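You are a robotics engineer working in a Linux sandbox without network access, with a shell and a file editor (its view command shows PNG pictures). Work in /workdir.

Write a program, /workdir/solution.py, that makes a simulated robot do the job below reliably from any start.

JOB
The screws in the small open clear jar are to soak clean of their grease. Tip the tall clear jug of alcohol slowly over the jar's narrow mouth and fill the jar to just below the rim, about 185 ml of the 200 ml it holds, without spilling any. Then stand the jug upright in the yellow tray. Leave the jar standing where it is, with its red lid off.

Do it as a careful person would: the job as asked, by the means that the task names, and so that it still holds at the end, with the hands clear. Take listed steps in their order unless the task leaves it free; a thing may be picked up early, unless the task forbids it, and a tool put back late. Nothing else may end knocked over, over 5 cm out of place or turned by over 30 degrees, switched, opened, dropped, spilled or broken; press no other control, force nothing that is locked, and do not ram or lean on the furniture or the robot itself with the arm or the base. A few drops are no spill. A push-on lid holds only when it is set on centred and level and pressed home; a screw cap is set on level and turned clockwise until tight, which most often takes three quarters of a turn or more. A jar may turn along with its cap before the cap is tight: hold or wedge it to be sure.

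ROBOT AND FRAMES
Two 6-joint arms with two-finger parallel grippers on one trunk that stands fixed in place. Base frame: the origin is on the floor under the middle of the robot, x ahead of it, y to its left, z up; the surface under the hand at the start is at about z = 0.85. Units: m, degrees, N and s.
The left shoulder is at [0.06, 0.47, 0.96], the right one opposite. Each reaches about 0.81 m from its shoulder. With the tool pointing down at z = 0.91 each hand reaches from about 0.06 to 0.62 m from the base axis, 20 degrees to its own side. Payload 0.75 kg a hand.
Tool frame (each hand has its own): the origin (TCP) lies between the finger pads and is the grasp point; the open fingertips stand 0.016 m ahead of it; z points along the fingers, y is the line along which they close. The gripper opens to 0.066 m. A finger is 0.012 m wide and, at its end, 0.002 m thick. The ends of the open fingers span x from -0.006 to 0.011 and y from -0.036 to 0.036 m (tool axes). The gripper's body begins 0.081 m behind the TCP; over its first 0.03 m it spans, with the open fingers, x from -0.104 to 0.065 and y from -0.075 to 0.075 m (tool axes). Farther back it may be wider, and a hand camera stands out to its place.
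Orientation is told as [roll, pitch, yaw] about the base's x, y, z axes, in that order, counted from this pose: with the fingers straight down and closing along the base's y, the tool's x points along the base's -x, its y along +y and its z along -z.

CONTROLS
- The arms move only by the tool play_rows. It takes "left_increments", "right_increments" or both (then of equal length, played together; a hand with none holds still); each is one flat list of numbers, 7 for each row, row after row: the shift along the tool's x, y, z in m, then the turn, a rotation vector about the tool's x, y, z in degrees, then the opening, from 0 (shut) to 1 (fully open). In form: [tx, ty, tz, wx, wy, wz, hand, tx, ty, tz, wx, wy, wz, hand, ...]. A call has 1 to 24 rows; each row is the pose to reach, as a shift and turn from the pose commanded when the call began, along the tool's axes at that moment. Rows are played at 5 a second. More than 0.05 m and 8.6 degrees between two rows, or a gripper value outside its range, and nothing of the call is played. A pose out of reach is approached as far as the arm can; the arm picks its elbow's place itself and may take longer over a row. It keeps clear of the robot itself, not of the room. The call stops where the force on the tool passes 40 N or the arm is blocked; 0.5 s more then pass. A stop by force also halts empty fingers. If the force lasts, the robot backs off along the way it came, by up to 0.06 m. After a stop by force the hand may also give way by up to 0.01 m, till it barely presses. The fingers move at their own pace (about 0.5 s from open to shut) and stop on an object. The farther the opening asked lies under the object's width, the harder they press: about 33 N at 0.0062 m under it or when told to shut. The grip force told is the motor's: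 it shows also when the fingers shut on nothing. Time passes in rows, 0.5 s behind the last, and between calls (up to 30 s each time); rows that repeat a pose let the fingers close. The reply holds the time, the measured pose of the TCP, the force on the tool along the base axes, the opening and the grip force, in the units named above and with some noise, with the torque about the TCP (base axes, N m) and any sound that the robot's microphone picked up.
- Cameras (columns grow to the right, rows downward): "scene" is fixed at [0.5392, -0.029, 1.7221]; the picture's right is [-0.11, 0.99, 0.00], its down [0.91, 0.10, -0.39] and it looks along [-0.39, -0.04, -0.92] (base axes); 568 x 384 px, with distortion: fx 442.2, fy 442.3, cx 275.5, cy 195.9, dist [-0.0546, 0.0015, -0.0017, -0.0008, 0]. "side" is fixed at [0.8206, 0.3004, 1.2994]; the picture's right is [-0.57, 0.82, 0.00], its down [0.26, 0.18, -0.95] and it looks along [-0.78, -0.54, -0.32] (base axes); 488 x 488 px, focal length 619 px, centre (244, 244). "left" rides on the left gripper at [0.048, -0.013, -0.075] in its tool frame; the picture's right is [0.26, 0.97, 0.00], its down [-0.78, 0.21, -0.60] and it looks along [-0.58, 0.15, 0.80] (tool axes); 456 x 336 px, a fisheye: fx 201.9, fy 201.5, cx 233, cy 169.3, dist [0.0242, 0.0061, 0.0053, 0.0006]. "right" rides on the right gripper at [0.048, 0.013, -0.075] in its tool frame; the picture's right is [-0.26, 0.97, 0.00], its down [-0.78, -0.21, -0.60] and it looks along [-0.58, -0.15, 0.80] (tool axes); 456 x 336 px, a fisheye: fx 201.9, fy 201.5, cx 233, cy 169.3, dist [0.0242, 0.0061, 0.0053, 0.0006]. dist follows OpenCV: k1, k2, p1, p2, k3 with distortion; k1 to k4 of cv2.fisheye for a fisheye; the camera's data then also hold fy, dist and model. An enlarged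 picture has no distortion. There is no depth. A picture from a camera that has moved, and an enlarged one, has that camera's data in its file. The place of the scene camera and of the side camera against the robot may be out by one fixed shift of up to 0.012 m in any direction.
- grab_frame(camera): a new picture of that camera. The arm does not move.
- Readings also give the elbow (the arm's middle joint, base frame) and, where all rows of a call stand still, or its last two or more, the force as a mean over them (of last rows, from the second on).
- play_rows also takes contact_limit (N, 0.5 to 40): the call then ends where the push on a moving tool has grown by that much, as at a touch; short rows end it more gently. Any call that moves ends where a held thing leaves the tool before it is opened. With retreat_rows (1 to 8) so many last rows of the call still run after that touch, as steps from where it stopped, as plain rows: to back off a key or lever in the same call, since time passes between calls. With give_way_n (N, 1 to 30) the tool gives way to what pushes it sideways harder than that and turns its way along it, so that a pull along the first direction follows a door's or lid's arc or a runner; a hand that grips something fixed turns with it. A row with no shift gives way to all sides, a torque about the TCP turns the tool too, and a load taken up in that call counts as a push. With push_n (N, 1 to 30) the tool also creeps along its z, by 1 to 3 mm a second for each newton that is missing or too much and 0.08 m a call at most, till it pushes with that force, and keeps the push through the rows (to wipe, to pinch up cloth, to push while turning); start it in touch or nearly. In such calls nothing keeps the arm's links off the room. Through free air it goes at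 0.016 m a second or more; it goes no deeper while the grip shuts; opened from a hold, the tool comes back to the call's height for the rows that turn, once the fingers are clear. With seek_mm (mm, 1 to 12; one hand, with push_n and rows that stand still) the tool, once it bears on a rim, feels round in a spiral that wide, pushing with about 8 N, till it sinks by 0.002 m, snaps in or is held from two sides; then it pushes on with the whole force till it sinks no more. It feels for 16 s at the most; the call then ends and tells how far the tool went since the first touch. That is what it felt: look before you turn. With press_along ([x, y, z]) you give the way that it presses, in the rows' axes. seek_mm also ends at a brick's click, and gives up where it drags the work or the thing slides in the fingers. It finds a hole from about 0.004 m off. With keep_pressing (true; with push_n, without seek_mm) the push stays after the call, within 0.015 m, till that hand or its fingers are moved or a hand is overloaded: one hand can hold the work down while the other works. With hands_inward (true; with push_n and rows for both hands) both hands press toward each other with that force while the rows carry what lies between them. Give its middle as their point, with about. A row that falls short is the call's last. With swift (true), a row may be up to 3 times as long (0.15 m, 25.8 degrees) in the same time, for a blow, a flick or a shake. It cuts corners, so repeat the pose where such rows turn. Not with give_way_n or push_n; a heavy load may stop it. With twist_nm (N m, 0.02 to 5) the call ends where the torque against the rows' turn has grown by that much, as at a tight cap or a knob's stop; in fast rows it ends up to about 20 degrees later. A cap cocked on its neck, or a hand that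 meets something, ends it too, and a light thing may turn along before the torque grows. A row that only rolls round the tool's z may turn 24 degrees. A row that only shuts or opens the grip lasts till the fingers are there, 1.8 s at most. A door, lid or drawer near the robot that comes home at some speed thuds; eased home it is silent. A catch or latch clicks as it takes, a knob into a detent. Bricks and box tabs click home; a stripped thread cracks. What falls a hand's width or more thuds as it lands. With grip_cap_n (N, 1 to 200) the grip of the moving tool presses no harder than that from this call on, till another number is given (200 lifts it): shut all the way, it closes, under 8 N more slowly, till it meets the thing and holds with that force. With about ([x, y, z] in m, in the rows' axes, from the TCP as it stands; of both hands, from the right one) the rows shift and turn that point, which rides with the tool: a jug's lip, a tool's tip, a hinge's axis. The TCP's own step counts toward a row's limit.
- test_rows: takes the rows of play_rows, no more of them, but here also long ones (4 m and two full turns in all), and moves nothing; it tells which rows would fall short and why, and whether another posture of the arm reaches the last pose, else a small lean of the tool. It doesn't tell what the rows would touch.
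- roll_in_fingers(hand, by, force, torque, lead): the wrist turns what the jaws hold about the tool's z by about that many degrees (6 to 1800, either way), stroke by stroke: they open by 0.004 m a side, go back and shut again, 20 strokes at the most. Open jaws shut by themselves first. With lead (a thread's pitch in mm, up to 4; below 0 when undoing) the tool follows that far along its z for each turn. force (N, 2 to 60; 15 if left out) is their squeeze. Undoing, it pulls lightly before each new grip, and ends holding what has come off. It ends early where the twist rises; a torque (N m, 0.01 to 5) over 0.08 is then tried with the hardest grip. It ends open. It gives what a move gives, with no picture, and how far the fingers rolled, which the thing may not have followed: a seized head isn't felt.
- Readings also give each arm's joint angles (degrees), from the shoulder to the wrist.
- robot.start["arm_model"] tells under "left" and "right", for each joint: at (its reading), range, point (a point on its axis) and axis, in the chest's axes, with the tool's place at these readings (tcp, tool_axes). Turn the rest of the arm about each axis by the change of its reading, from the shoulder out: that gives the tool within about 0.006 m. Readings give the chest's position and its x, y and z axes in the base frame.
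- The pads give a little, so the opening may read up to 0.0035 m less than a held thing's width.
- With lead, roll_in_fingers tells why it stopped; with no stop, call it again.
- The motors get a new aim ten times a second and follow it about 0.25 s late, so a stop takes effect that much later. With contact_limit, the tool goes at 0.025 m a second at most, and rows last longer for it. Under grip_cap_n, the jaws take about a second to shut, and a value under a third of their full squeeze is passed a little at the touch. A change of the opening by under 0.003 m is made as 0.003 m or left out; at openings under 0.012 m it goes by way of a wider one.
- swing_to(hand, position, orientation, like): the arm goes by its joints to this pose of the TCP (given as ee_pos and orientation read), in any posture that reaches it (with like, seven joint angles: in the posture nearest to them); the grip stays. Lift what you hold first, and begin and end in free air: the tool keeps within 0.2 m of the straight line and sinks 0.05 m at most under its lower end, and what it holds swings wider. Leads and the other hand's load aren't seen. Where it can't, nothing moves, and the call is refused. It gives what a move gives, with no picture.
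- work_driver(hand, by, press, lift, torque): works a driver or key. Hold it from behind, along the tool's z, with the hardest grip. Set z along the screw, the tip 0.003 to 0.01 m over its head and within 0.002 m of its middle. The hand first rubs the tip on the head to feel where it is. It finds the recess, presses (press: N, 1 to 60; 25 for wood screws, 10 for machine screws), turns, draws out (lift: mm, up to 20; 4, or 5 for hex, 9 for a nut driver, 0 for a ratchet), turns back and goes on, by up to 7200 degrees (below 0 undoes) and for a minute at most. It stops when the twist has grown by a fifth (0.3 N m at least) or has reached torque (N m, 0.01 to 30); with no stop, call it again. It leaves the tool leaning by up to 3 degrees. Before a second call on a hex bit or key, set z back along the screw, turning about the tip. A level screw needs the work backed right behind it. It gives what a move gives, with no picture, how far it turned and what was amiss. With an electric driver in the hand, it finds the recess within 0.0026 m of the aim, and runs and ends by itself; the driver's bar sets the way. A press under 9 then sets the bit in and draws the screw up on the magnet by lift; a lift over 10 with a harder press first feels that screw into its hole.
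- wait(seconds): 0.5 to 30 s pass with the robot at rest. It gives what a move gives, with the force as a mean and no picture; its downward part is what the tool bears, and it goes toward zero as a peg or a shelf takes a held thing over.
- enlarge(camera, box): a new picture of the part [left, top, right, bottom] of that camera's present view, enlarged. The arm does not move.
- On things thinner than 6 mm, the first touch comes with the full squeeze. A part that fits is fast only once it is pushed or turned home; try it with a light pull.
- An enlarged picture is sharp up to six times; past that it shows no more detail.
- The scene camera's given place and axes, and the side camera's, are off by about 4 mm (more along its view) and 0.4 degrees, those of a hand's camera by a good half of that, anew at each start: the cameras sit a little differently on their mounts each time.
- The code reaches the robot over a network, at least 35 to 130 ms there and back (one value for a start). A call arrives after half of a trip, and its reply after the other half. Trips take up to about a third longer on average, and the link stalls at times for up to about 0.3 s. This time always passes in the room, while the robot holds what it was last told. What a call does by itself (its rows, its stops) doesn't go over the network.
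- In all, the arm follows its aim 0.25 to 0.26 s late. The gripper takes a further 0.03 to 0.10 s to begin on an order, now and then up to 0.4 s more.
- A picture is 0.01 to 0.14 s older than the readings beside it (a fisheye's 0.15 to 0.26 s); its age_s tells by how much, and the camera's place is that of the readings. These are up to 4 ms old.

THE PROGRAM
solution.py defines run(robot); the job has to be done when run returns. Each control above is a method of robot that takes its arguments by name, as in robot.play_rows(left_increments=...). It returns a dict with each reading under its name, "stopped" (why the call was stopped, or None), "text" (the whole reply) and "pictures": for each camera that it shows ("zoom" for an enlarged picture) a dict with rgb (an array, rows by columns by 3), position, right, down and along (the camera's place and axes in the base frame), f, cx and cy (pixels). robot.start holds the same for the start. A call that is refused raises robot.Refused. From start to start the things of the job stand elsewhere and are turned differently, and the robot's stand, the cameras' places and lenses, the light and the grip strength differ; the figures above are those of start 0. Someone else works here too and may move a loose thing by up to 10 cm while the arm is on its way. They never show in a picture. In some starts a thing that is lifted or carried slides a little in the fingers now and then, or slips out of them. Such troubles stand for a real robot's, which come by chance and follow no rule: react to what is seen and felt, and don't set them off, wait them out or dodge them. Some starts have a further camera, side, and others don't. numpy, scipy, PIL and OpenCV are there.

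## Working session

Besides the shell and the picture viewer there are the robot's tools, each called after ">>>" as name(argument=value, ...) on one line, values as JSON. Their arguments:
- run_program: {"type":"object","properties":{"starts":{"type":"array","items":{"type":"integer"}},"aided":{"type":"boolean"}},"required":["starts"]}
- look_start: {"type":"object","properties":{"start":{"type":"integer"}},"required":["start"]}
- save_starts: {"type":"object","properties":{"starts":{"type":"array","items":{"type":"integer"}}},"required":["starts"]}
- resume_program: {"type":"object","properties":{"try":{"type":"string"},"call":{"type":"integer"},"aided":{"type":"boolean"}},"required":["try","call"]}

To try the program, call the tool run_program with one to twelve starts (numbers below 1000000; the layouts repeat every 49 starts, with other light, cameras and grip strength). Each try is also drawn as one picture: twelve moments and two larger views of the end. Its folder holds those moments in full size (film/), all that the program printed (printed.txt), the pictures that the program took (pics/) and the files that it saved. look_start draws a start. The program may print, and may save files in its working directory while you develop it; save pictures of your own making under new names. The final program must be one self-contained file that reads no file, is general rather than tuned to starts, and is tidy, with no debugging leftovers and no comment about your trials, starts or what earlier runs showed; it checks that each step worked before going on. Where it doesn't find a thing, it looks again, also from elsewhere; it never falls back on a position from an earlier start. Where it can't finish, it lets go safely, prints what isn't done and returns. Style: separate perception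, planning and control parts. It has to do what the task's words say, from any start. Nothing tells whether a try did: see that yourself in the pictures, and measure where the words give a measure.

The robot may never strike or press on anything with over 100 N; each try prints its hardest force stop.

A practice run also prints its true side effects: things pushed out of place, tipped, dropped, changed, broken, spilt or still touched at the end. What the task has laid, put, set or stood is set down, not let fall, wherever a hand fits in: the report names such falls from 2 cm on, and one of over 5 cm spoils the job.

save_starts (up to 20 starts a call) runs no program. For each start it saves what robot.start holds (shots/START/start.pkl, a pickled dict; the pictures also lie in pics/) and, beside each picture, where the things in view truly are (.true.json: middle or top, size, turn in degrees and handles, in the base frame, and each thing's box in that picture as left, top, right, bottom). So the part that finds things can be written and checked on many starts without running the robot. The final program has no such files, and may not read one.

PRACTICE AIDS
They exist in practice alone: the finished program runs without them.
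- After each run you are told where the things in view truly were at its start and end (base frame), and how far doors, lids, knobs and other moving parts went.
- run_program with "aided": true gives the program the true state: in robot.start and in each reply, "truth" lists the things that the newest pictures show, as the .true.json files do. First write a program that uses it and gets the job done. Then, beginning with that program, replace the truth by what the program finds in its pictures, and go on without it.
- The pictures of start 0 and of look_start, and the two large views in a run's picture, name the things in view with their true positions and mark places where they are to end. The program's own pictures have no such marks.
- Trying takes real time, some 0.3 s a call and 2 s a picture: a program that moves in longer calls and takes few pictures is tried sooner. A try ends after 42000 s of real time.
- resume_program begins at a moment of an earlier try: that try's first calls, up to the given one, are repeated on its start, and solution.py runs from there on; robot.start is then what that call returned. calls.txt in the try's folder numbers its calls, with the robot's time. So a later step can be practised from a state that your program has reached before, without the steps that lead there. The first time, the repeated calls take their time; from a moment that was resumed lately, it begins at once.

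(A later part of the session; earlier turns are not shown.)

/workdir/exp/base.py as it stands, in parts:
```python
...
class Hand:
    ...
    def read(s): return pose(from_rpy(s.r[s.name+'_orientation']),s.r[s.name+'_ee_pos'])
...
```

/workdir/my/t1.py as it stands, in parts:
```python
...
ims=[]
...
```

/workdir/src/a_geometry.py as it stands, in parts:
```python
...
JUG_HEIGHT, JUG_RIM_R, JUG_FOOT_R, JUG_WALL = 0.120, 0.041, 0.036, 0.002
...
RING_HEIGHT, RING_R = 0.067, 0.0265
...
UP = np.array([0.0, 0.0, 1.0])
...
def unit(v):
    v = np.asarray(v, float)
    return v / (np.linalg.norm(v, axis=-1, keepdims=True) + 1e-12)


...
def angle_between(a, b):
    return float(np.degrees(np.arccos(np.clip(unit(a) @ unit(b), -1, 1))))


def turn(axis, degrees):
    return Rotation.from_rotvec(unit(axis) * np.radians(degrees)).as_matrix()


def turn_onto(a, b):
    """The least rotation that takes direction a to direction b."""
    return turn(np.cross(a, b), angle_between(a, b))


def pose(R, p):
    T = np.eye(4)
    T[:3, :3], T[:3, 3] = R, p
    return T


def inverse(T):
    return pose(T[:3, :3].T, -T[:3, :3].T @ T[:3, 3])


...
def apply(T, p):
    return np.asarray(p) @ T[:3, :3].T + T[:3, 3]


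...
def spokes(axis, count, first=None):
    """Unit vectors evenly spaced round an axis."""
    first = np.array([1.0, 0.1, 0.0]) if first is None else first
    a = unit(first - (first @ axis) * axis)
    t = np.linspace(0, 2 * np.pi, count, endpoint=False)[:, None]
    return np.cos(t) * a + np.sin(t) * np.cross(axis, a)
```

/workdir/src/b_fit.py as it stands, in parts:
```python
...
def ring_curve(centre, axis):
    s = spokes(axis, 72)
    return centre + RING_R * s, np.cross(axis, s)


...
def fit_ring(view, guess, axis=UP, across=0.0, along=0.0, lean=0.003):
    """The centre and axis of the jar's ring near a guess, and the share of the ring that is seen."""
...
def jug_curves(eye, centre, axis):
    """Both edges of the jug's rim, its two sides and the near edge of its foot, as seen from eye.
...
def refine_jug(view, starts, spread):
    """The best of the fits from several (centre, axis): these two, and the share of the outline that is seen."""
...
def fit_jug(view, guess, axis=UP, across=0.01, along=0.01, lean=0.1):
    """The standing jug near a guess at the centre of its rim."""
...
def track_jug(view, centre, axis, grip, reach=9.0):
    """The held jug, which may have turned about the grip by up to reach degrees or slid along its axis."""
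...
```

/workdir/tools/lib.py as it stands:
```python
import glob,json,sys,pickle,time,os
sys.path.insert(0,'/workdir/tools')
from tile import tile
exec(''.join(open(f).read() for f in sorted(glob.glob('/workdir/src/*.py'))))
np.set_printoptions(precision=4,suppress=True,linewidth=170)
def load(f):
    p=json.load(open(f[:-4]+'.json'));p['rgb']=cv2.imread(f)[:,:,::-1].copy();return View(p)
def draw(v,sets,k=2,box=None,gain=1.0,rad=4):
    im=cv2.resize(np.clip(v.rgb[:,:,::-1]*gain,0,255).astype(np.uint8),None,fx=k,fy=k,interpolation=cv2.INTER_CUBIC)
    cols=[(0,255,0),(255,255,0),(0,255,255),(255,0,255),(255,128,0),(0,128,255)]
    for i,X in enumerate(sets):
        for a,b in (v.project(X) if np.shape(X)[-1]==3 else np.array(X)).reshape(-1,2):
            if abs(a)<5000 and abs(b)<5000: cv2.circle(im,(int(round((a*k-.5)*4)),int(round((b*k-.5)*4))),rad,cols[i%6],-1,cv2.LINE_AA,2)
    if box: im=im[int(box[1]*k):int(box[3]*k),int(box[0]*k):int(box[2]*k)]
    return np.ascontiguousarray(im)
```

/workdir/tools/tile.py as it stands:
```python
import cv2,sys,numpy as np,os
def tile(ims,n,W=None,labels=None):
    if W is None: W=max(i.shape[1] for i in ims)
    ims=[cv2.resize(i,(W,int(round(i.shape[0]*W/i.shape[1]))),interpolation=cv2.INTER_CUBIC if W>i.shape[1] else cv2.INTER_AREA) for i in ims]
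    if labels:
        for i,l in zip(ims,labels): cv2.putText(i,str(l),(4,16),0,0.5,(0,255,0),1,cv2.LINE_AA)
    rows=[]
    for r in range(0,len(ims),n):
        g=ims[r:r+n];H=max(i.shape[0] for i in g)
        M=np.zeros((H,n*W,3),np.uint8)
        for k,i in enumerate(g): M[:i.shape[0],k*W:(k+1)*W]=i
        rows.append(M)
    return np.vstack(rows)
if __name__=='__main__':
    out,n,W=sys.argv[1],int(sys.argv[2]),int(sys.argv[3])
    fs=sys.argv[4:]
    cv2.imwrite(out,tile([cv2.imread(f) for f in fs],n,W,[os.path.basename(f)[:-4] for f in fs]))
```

View /workdir/my/a.png

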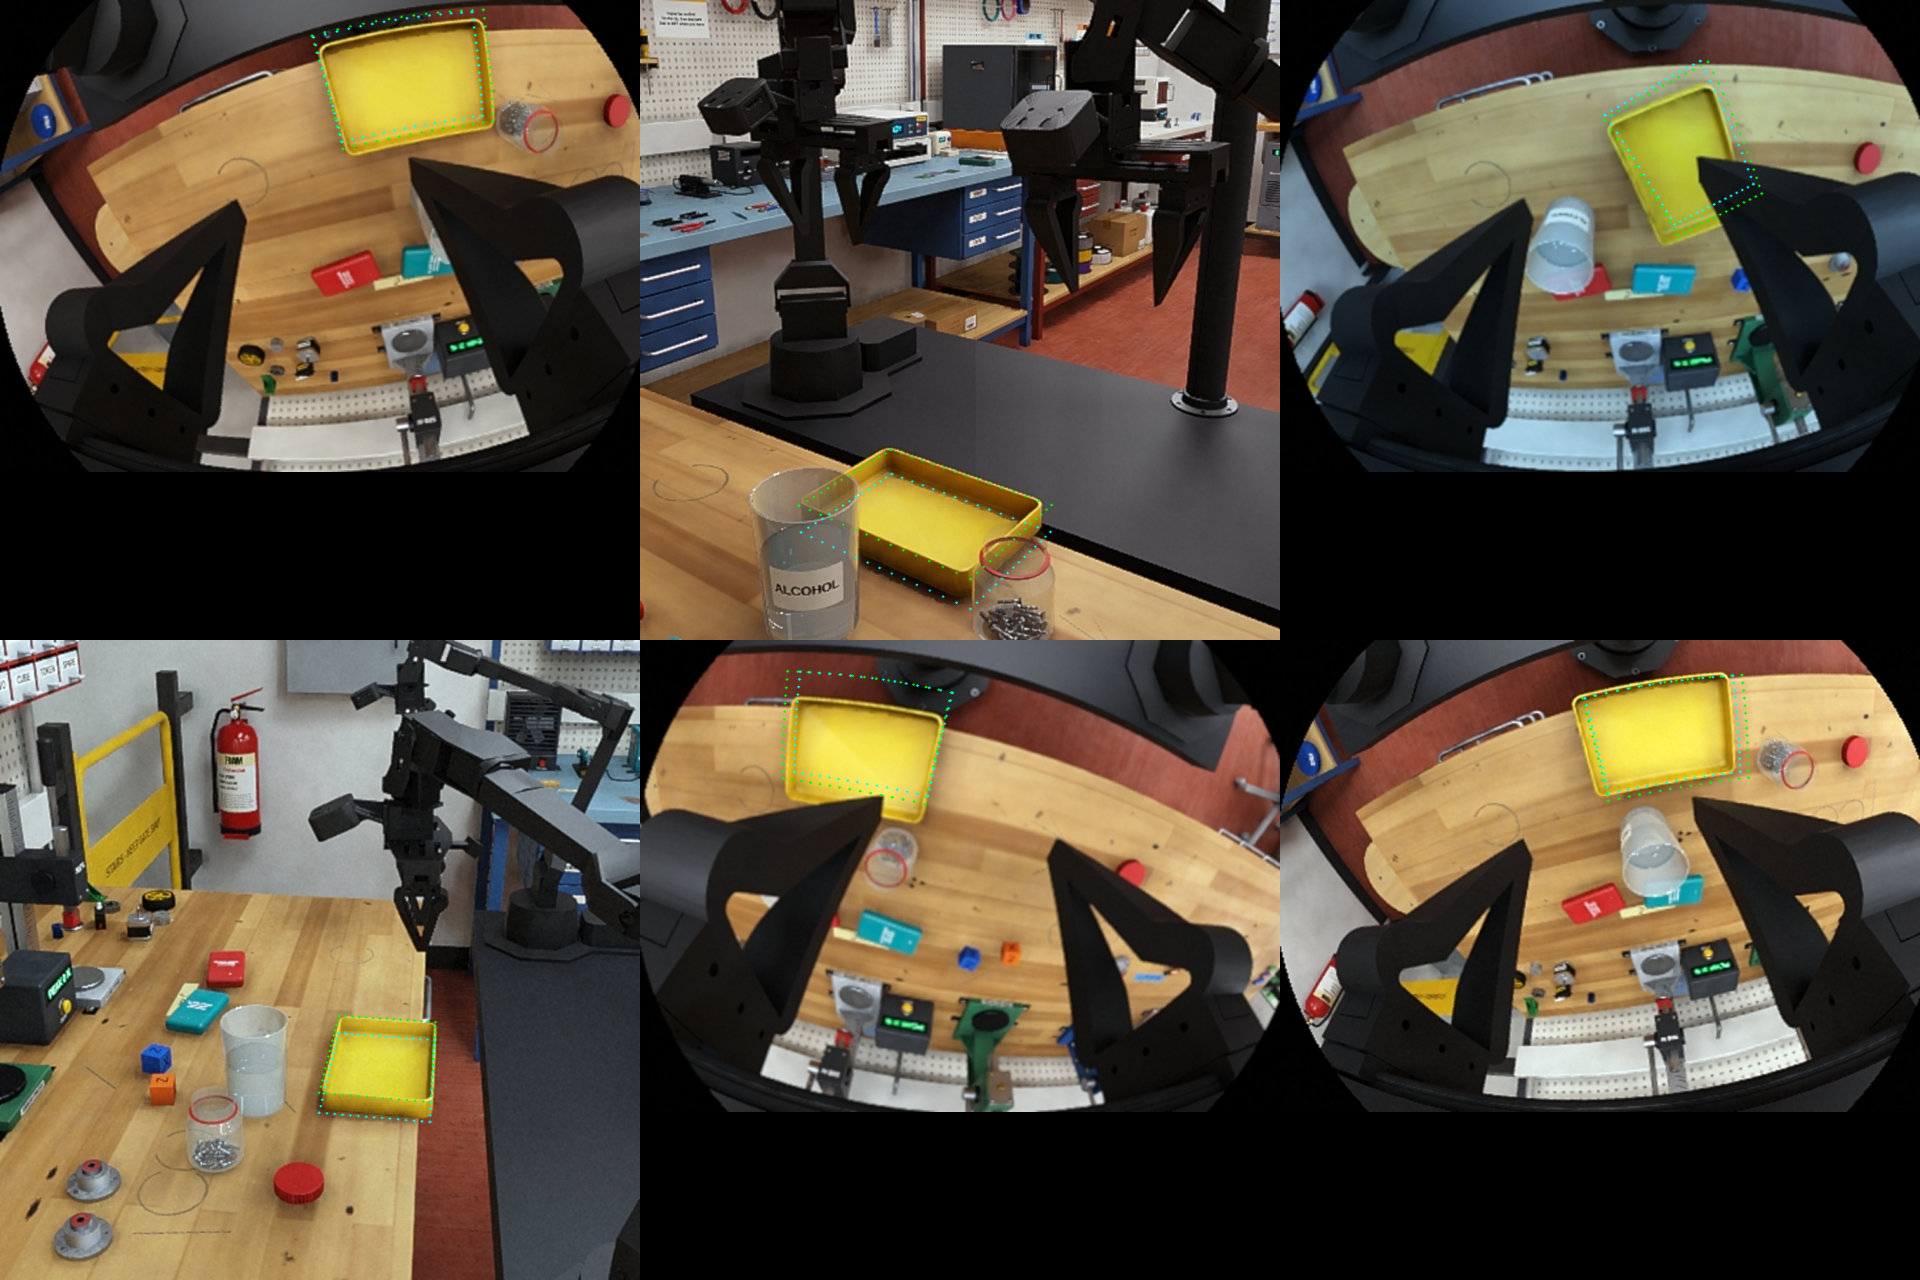

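```bash
cd /workdir; cat my/t1.py; cat > my/t6.py <<'EOF'
exec(open('tools/lib.py').read())
R='runs/006_start0/pics/'
vz=load(R+'003_zoom.png');rb,nb,q=fit_ring(vz,np.array([0.355,0.026,0.923]),UP,0.004,0.01,0.1);print(rb,nb,q)
up=unit([-0.051,0.0199,0.9985])
def toolpose(v):
    o=np.array([0.048,0.013,-0.075]);A=unit(np.array([[-0.26,0.97,0],[-0.78,-0.21,-0.6],[-0.58,-0.15,0.8]]))
    Rm=v.axes.T@A;u,_,w=np.linalg.svd(Rm);Rm=u@w
    return pose(Rm,v.position-Rm@o)
v=load(R+'011_right.png');T=toolpose(v)
c,a,q=fit_jug(v,T[:3,3]-0.04*T[:3,1]+0.016*UP,unit([-0.14,0.09,0.98]),0.01,0.01);B=inverse(T);ch,ah=apply(B,c),B[:3,:3]@a
ring=np.array([0.355,0.040,0.916]);ims=[]
def lip(c,a,r,n):
    p=unit(a-(a@n)*n);L=c+JUG_RIM_R*unit(-n+(a@n)*a);d=L-r
    return np.round([angle_between(a,n),d@p*1e3,d@np.cross(n,p)*1e3,(d@n-0.0155)*1e3],1)
for own,obs in [('016',None),('019',None),('021','022'),('046','045'),('051','050'),('056','055')]:
    v=load(R+own+'_right.png');T=toolpose(v)
    c,a,q=track_jug(v,apply(T,ch),T[:3,:3]@ah,T[:3,3]);B=inverse(T);ch,ah=apply(B,c),B[:3,:3]@a
    ring,_,qr=fit_ring(v,ring,up,0.008,0.008);r2,n2,q2=fit_ring(v,ring,up,0,0,0.1)
    print(own,'own',lip(c,a,ring,up),'free normal',lip(c,a,r2,n2),round(q,2),round(qr,2))
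    ims.append(draw(v,[jug_curves(v.position,c,a)[0],ring_curve(ring,up)[0]],3,(0,0,336,336),1.3))
    if obs:
        z=load(R+obs+'_zoom.png');A=turn_onto(up,nb)
        cb,ab,qb=refine_jug(z,[(rb+A@(c-ring)+d*nb,A@a) for d in (-0.004,0,0.004)],(0.003,0.03))
        print('    obs',lip(cb,ab,rb,nb),round(qb,2))
        ims.append(draw(z,[jug_curves(z.position,cb,ab)[0],jug_curves(z.position,rb+A@(c-ring),A@a)[0],rb+0.0155*nb+0.025*spokes(nb,40)],2,None,1.3,6)[::-1,::-1].copy())
cv2.imwrite('my/a.png',tile(ims,4,480))
EOF
python3 my/t6.py
```

```text
import sys;sys.path.insert(0,'/workdir/tools')
from lib import *
def tool_of(v,name):
    sg=1 if name=='left' else -1
    C=np.array([[0.26*sg,0.97,0],[-0.78,0.21*sg,-0.6],[-0.58,0.15*sg,0.8]]);U,_,V=np.linalg.svd(C);C=U@V
    R=v.axes.T@C;return pose(R,v.position-R@[0.048,-0.013*sg,-0.075])
ims=[]
for f,g in [('004_start0/pics/002',[0.435,-0.108,0.97]),('004_start0/pics/005',[0.435,-0.108,0.97]),('006_start49/pics/006',[0.435,-0.108,0.97])]:
    v=load(f'runs/{f}_right.png');t=time.time()
    c,a,q=fit_jug(v,np.array(g),UP,0.02,0.02);print(f,c-g,a,q,time.time()-t)
    P,Tn=jug_curves(v.position,c,a);uv,n=trace(v,P,Tn)
ims.append(draw(v,[P,uv+4*n],2,(0,0,300,270)))
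for run,g in [('005_start0',[0.431,-0.118,1.025]),('006_start0',[0.435,-0.11,1.025]),('006_start49',[0.432,-0.112,1.021])]:
    fs=[f for f in sorted(glob.glob(f'runs/{run}/pics/*right.png')) if int(f[-13:-10])>=11]
    v=load(fs[0]);c,a,q=fit_jug(v,np.array(g),UP,0.02,0.02);T=tool_of(v,'right');ct,at=apply(inverse(T),c),T[:3,:3].T@a
    for k,f in enumerate(fs):
        v=load(f);T=tool_of(v,'right');t=time.process_time()
        c,a,q=track_jug(v,apply(T,ct),T[:3,:3]@at,T[:3,3]);t=time.process_time()-t
        ct,at=apply(inverse(T),c),T[:3,:3].T@a
        r,n,qr=fit_ring(v,np.array([0.347,0.03,0.917]),UP,0.025,0.025);up=unit([-0.05,0.02,1])
        r,n,qr=fit_ring(v,r,up)
        lip=c+0.041*unit(-up+(a@up)*a);p=unit(a-(a@up)*up);d=lip-r
        if run!='005_start0' or k%3==0: print(f[-13:-10],np.round(ct*1000,1),np.round(np.degrees(at),1),'q %.2f t %.2f tilt %.1f'%(q,t,angle_between(a,up)),np.round(np.array([d@p,d@np.cross(up,p),d@up-0.0155])*1000,1))
        if (run,k) in[('005_start0',9),('005_start0',19),('006_start0',6),('006_start49',3),('006_start49',6)]: ims.append(draw(v,[jug_curves(v.position,c,a)[0],ring_curve(r,n)[0],lip],2,(0,0,300,270)))
cv2.imwrite('my/a.png',tile(ims,3))
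[0.3552 0.0263 0.923 ] [-0.0064  0.0072  1.    ] 1.0
016 own [ 29.8 -42.8 -14.2  71.6] free normal [ 30.  -43.4 -11.2  72.6] 0.54 0.76
019 own [43.8  6.7  1.1 54.2] free normal [44.8  7.8 -0.9 54.6] 0.54 0.61
021 own [47.   7.2  1.7 34.1] free normal [47.2  7.4  0.4 34.1] 0.53 0.54
    obs [46.   9.8  3.2 30.8] 0.17
046 own [71.9  4.3  0.2 12.7] free normal [72.8  4.7 -1.8 12.4] 0.51 0.57
    obs [70.8  6.8  0.4  9.4] 0.19
051 own [72.4  6.2  1.5 14.9] free normal [73.2  6.5  0.2 14.6] 0.49 0.58
    obs [71.4  8.1  2.4 12.6] 0.19
056 own [74.3  3.7 -2.1 13.7] free normal [73.7  3.5 -1.7 13.2] 0.5 0.46
    obs [72.7  6.  -2.1 10.4] 0.21
```

View /workdir/my/a.png

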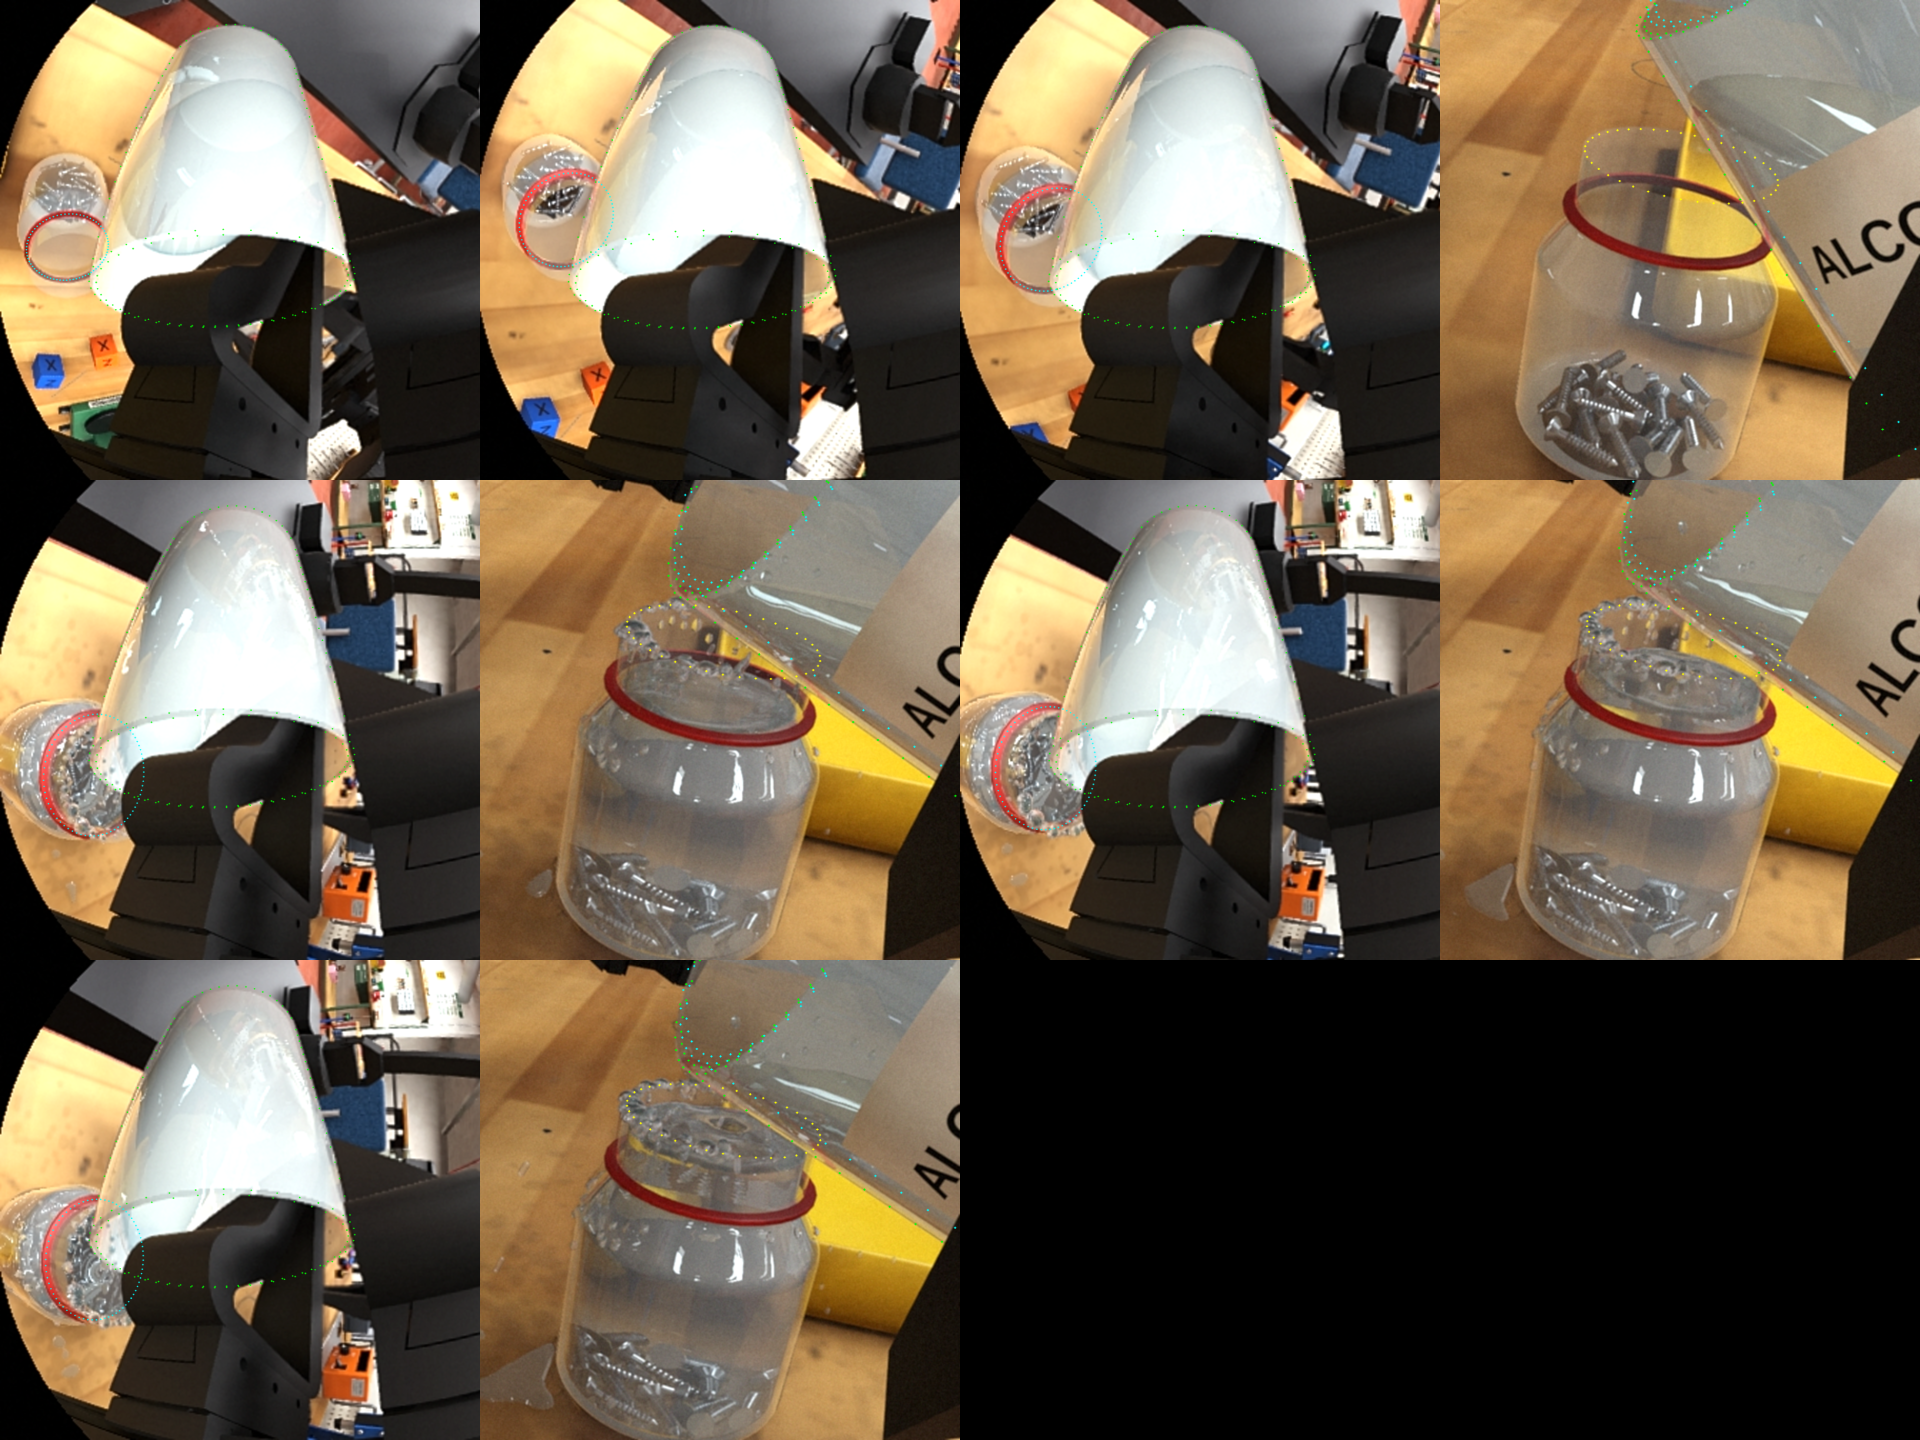

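```bash
cd /workdir; ls runs/007_start19/pics | grep png | head -20 | tr '\n' ' '; python3 tools/tile.py my/a.png 3 620 $(ls runs/007_start19/pics/*right.png | sed -n '2p;3p;4p;5p;8p;9p')
```

```text
000_left.png 000_right.png 000_scene.png 000_side.png 002_right.png 004_right.png 008_right.png 010_right.png 013_right.png 015_right.png 018_right.png 020_right.png 023_right.png 025_right.png 030_right.png 033_right.png 035_right.png 039_right.png 041_right.png 043_right.png 
```

View /workdir/my/a.png

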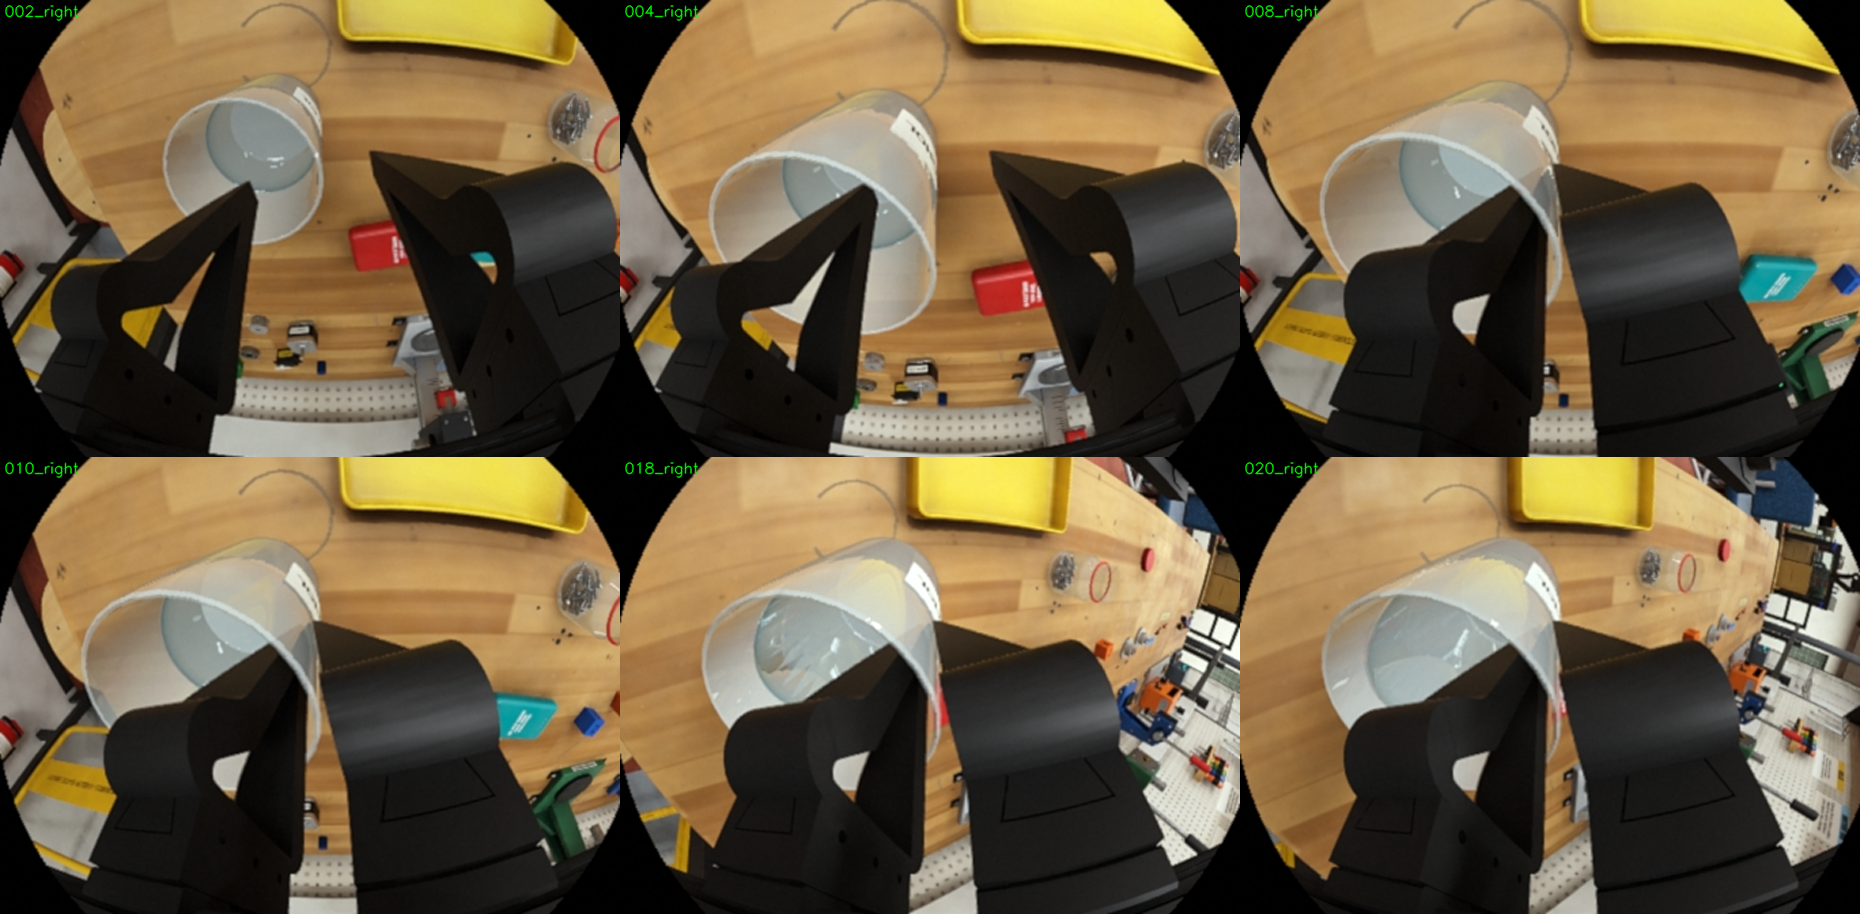

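```bash
cd /workdir; cat >> tools/lib.py <<'EOF'
def tool_of(v,name):
    sg=1 if name=='left' else -1
    C=np.array([[0.26*sg,0.97,0],[-0.78,0.21*sg,-0.6],[-0.58,0.15*sg,0.8]]);U,_,V=np.linalg.svd(C);C=U@V
    R=v.axes.T@C;return pose(R,v.position-R@[0.048,-0.013*sg,-0.075])
EOF
cat > my/t7.py <<'EOF'
exec(open('tools/lib.py').read())
v=load('runs/007_start19/pics/020_right.png');T=tool_of(v,'right');ims=[]
for lean in (0,15,-15):
  for depth in (0.022,0.030,0.036):
    Rl=turn([0,1,0],lean)
    a=Rl@unit([0,0.042,-1]);x=unit(np.array([0,-1.,0])-(a@[0,-1.,0])*a);c=depth*a+0.039*x;sets=[apply(T,c+0.041*spokes(a,60))]
    for th,f,h in ((50,0.005,0.028),(72,-0.006,0.010)):
        t=np.radians(th);up=np.cos(t)*a-np.sin(t)*x;p=np.sin(t)*a+np.cos(t)*x
        r=c+0.041*x-f*p-(h+0.0155)*up;sets.append(apply(T,r+RING_R*spokes(up,60)))
    ims.append(draw(v,sets,2,(0,40,300,336),1.2,6))
cv2.imwrite('my/a.png',tile(ims,3,480))
EOF
python3 my/t7.py
```

```text
(no output)
```

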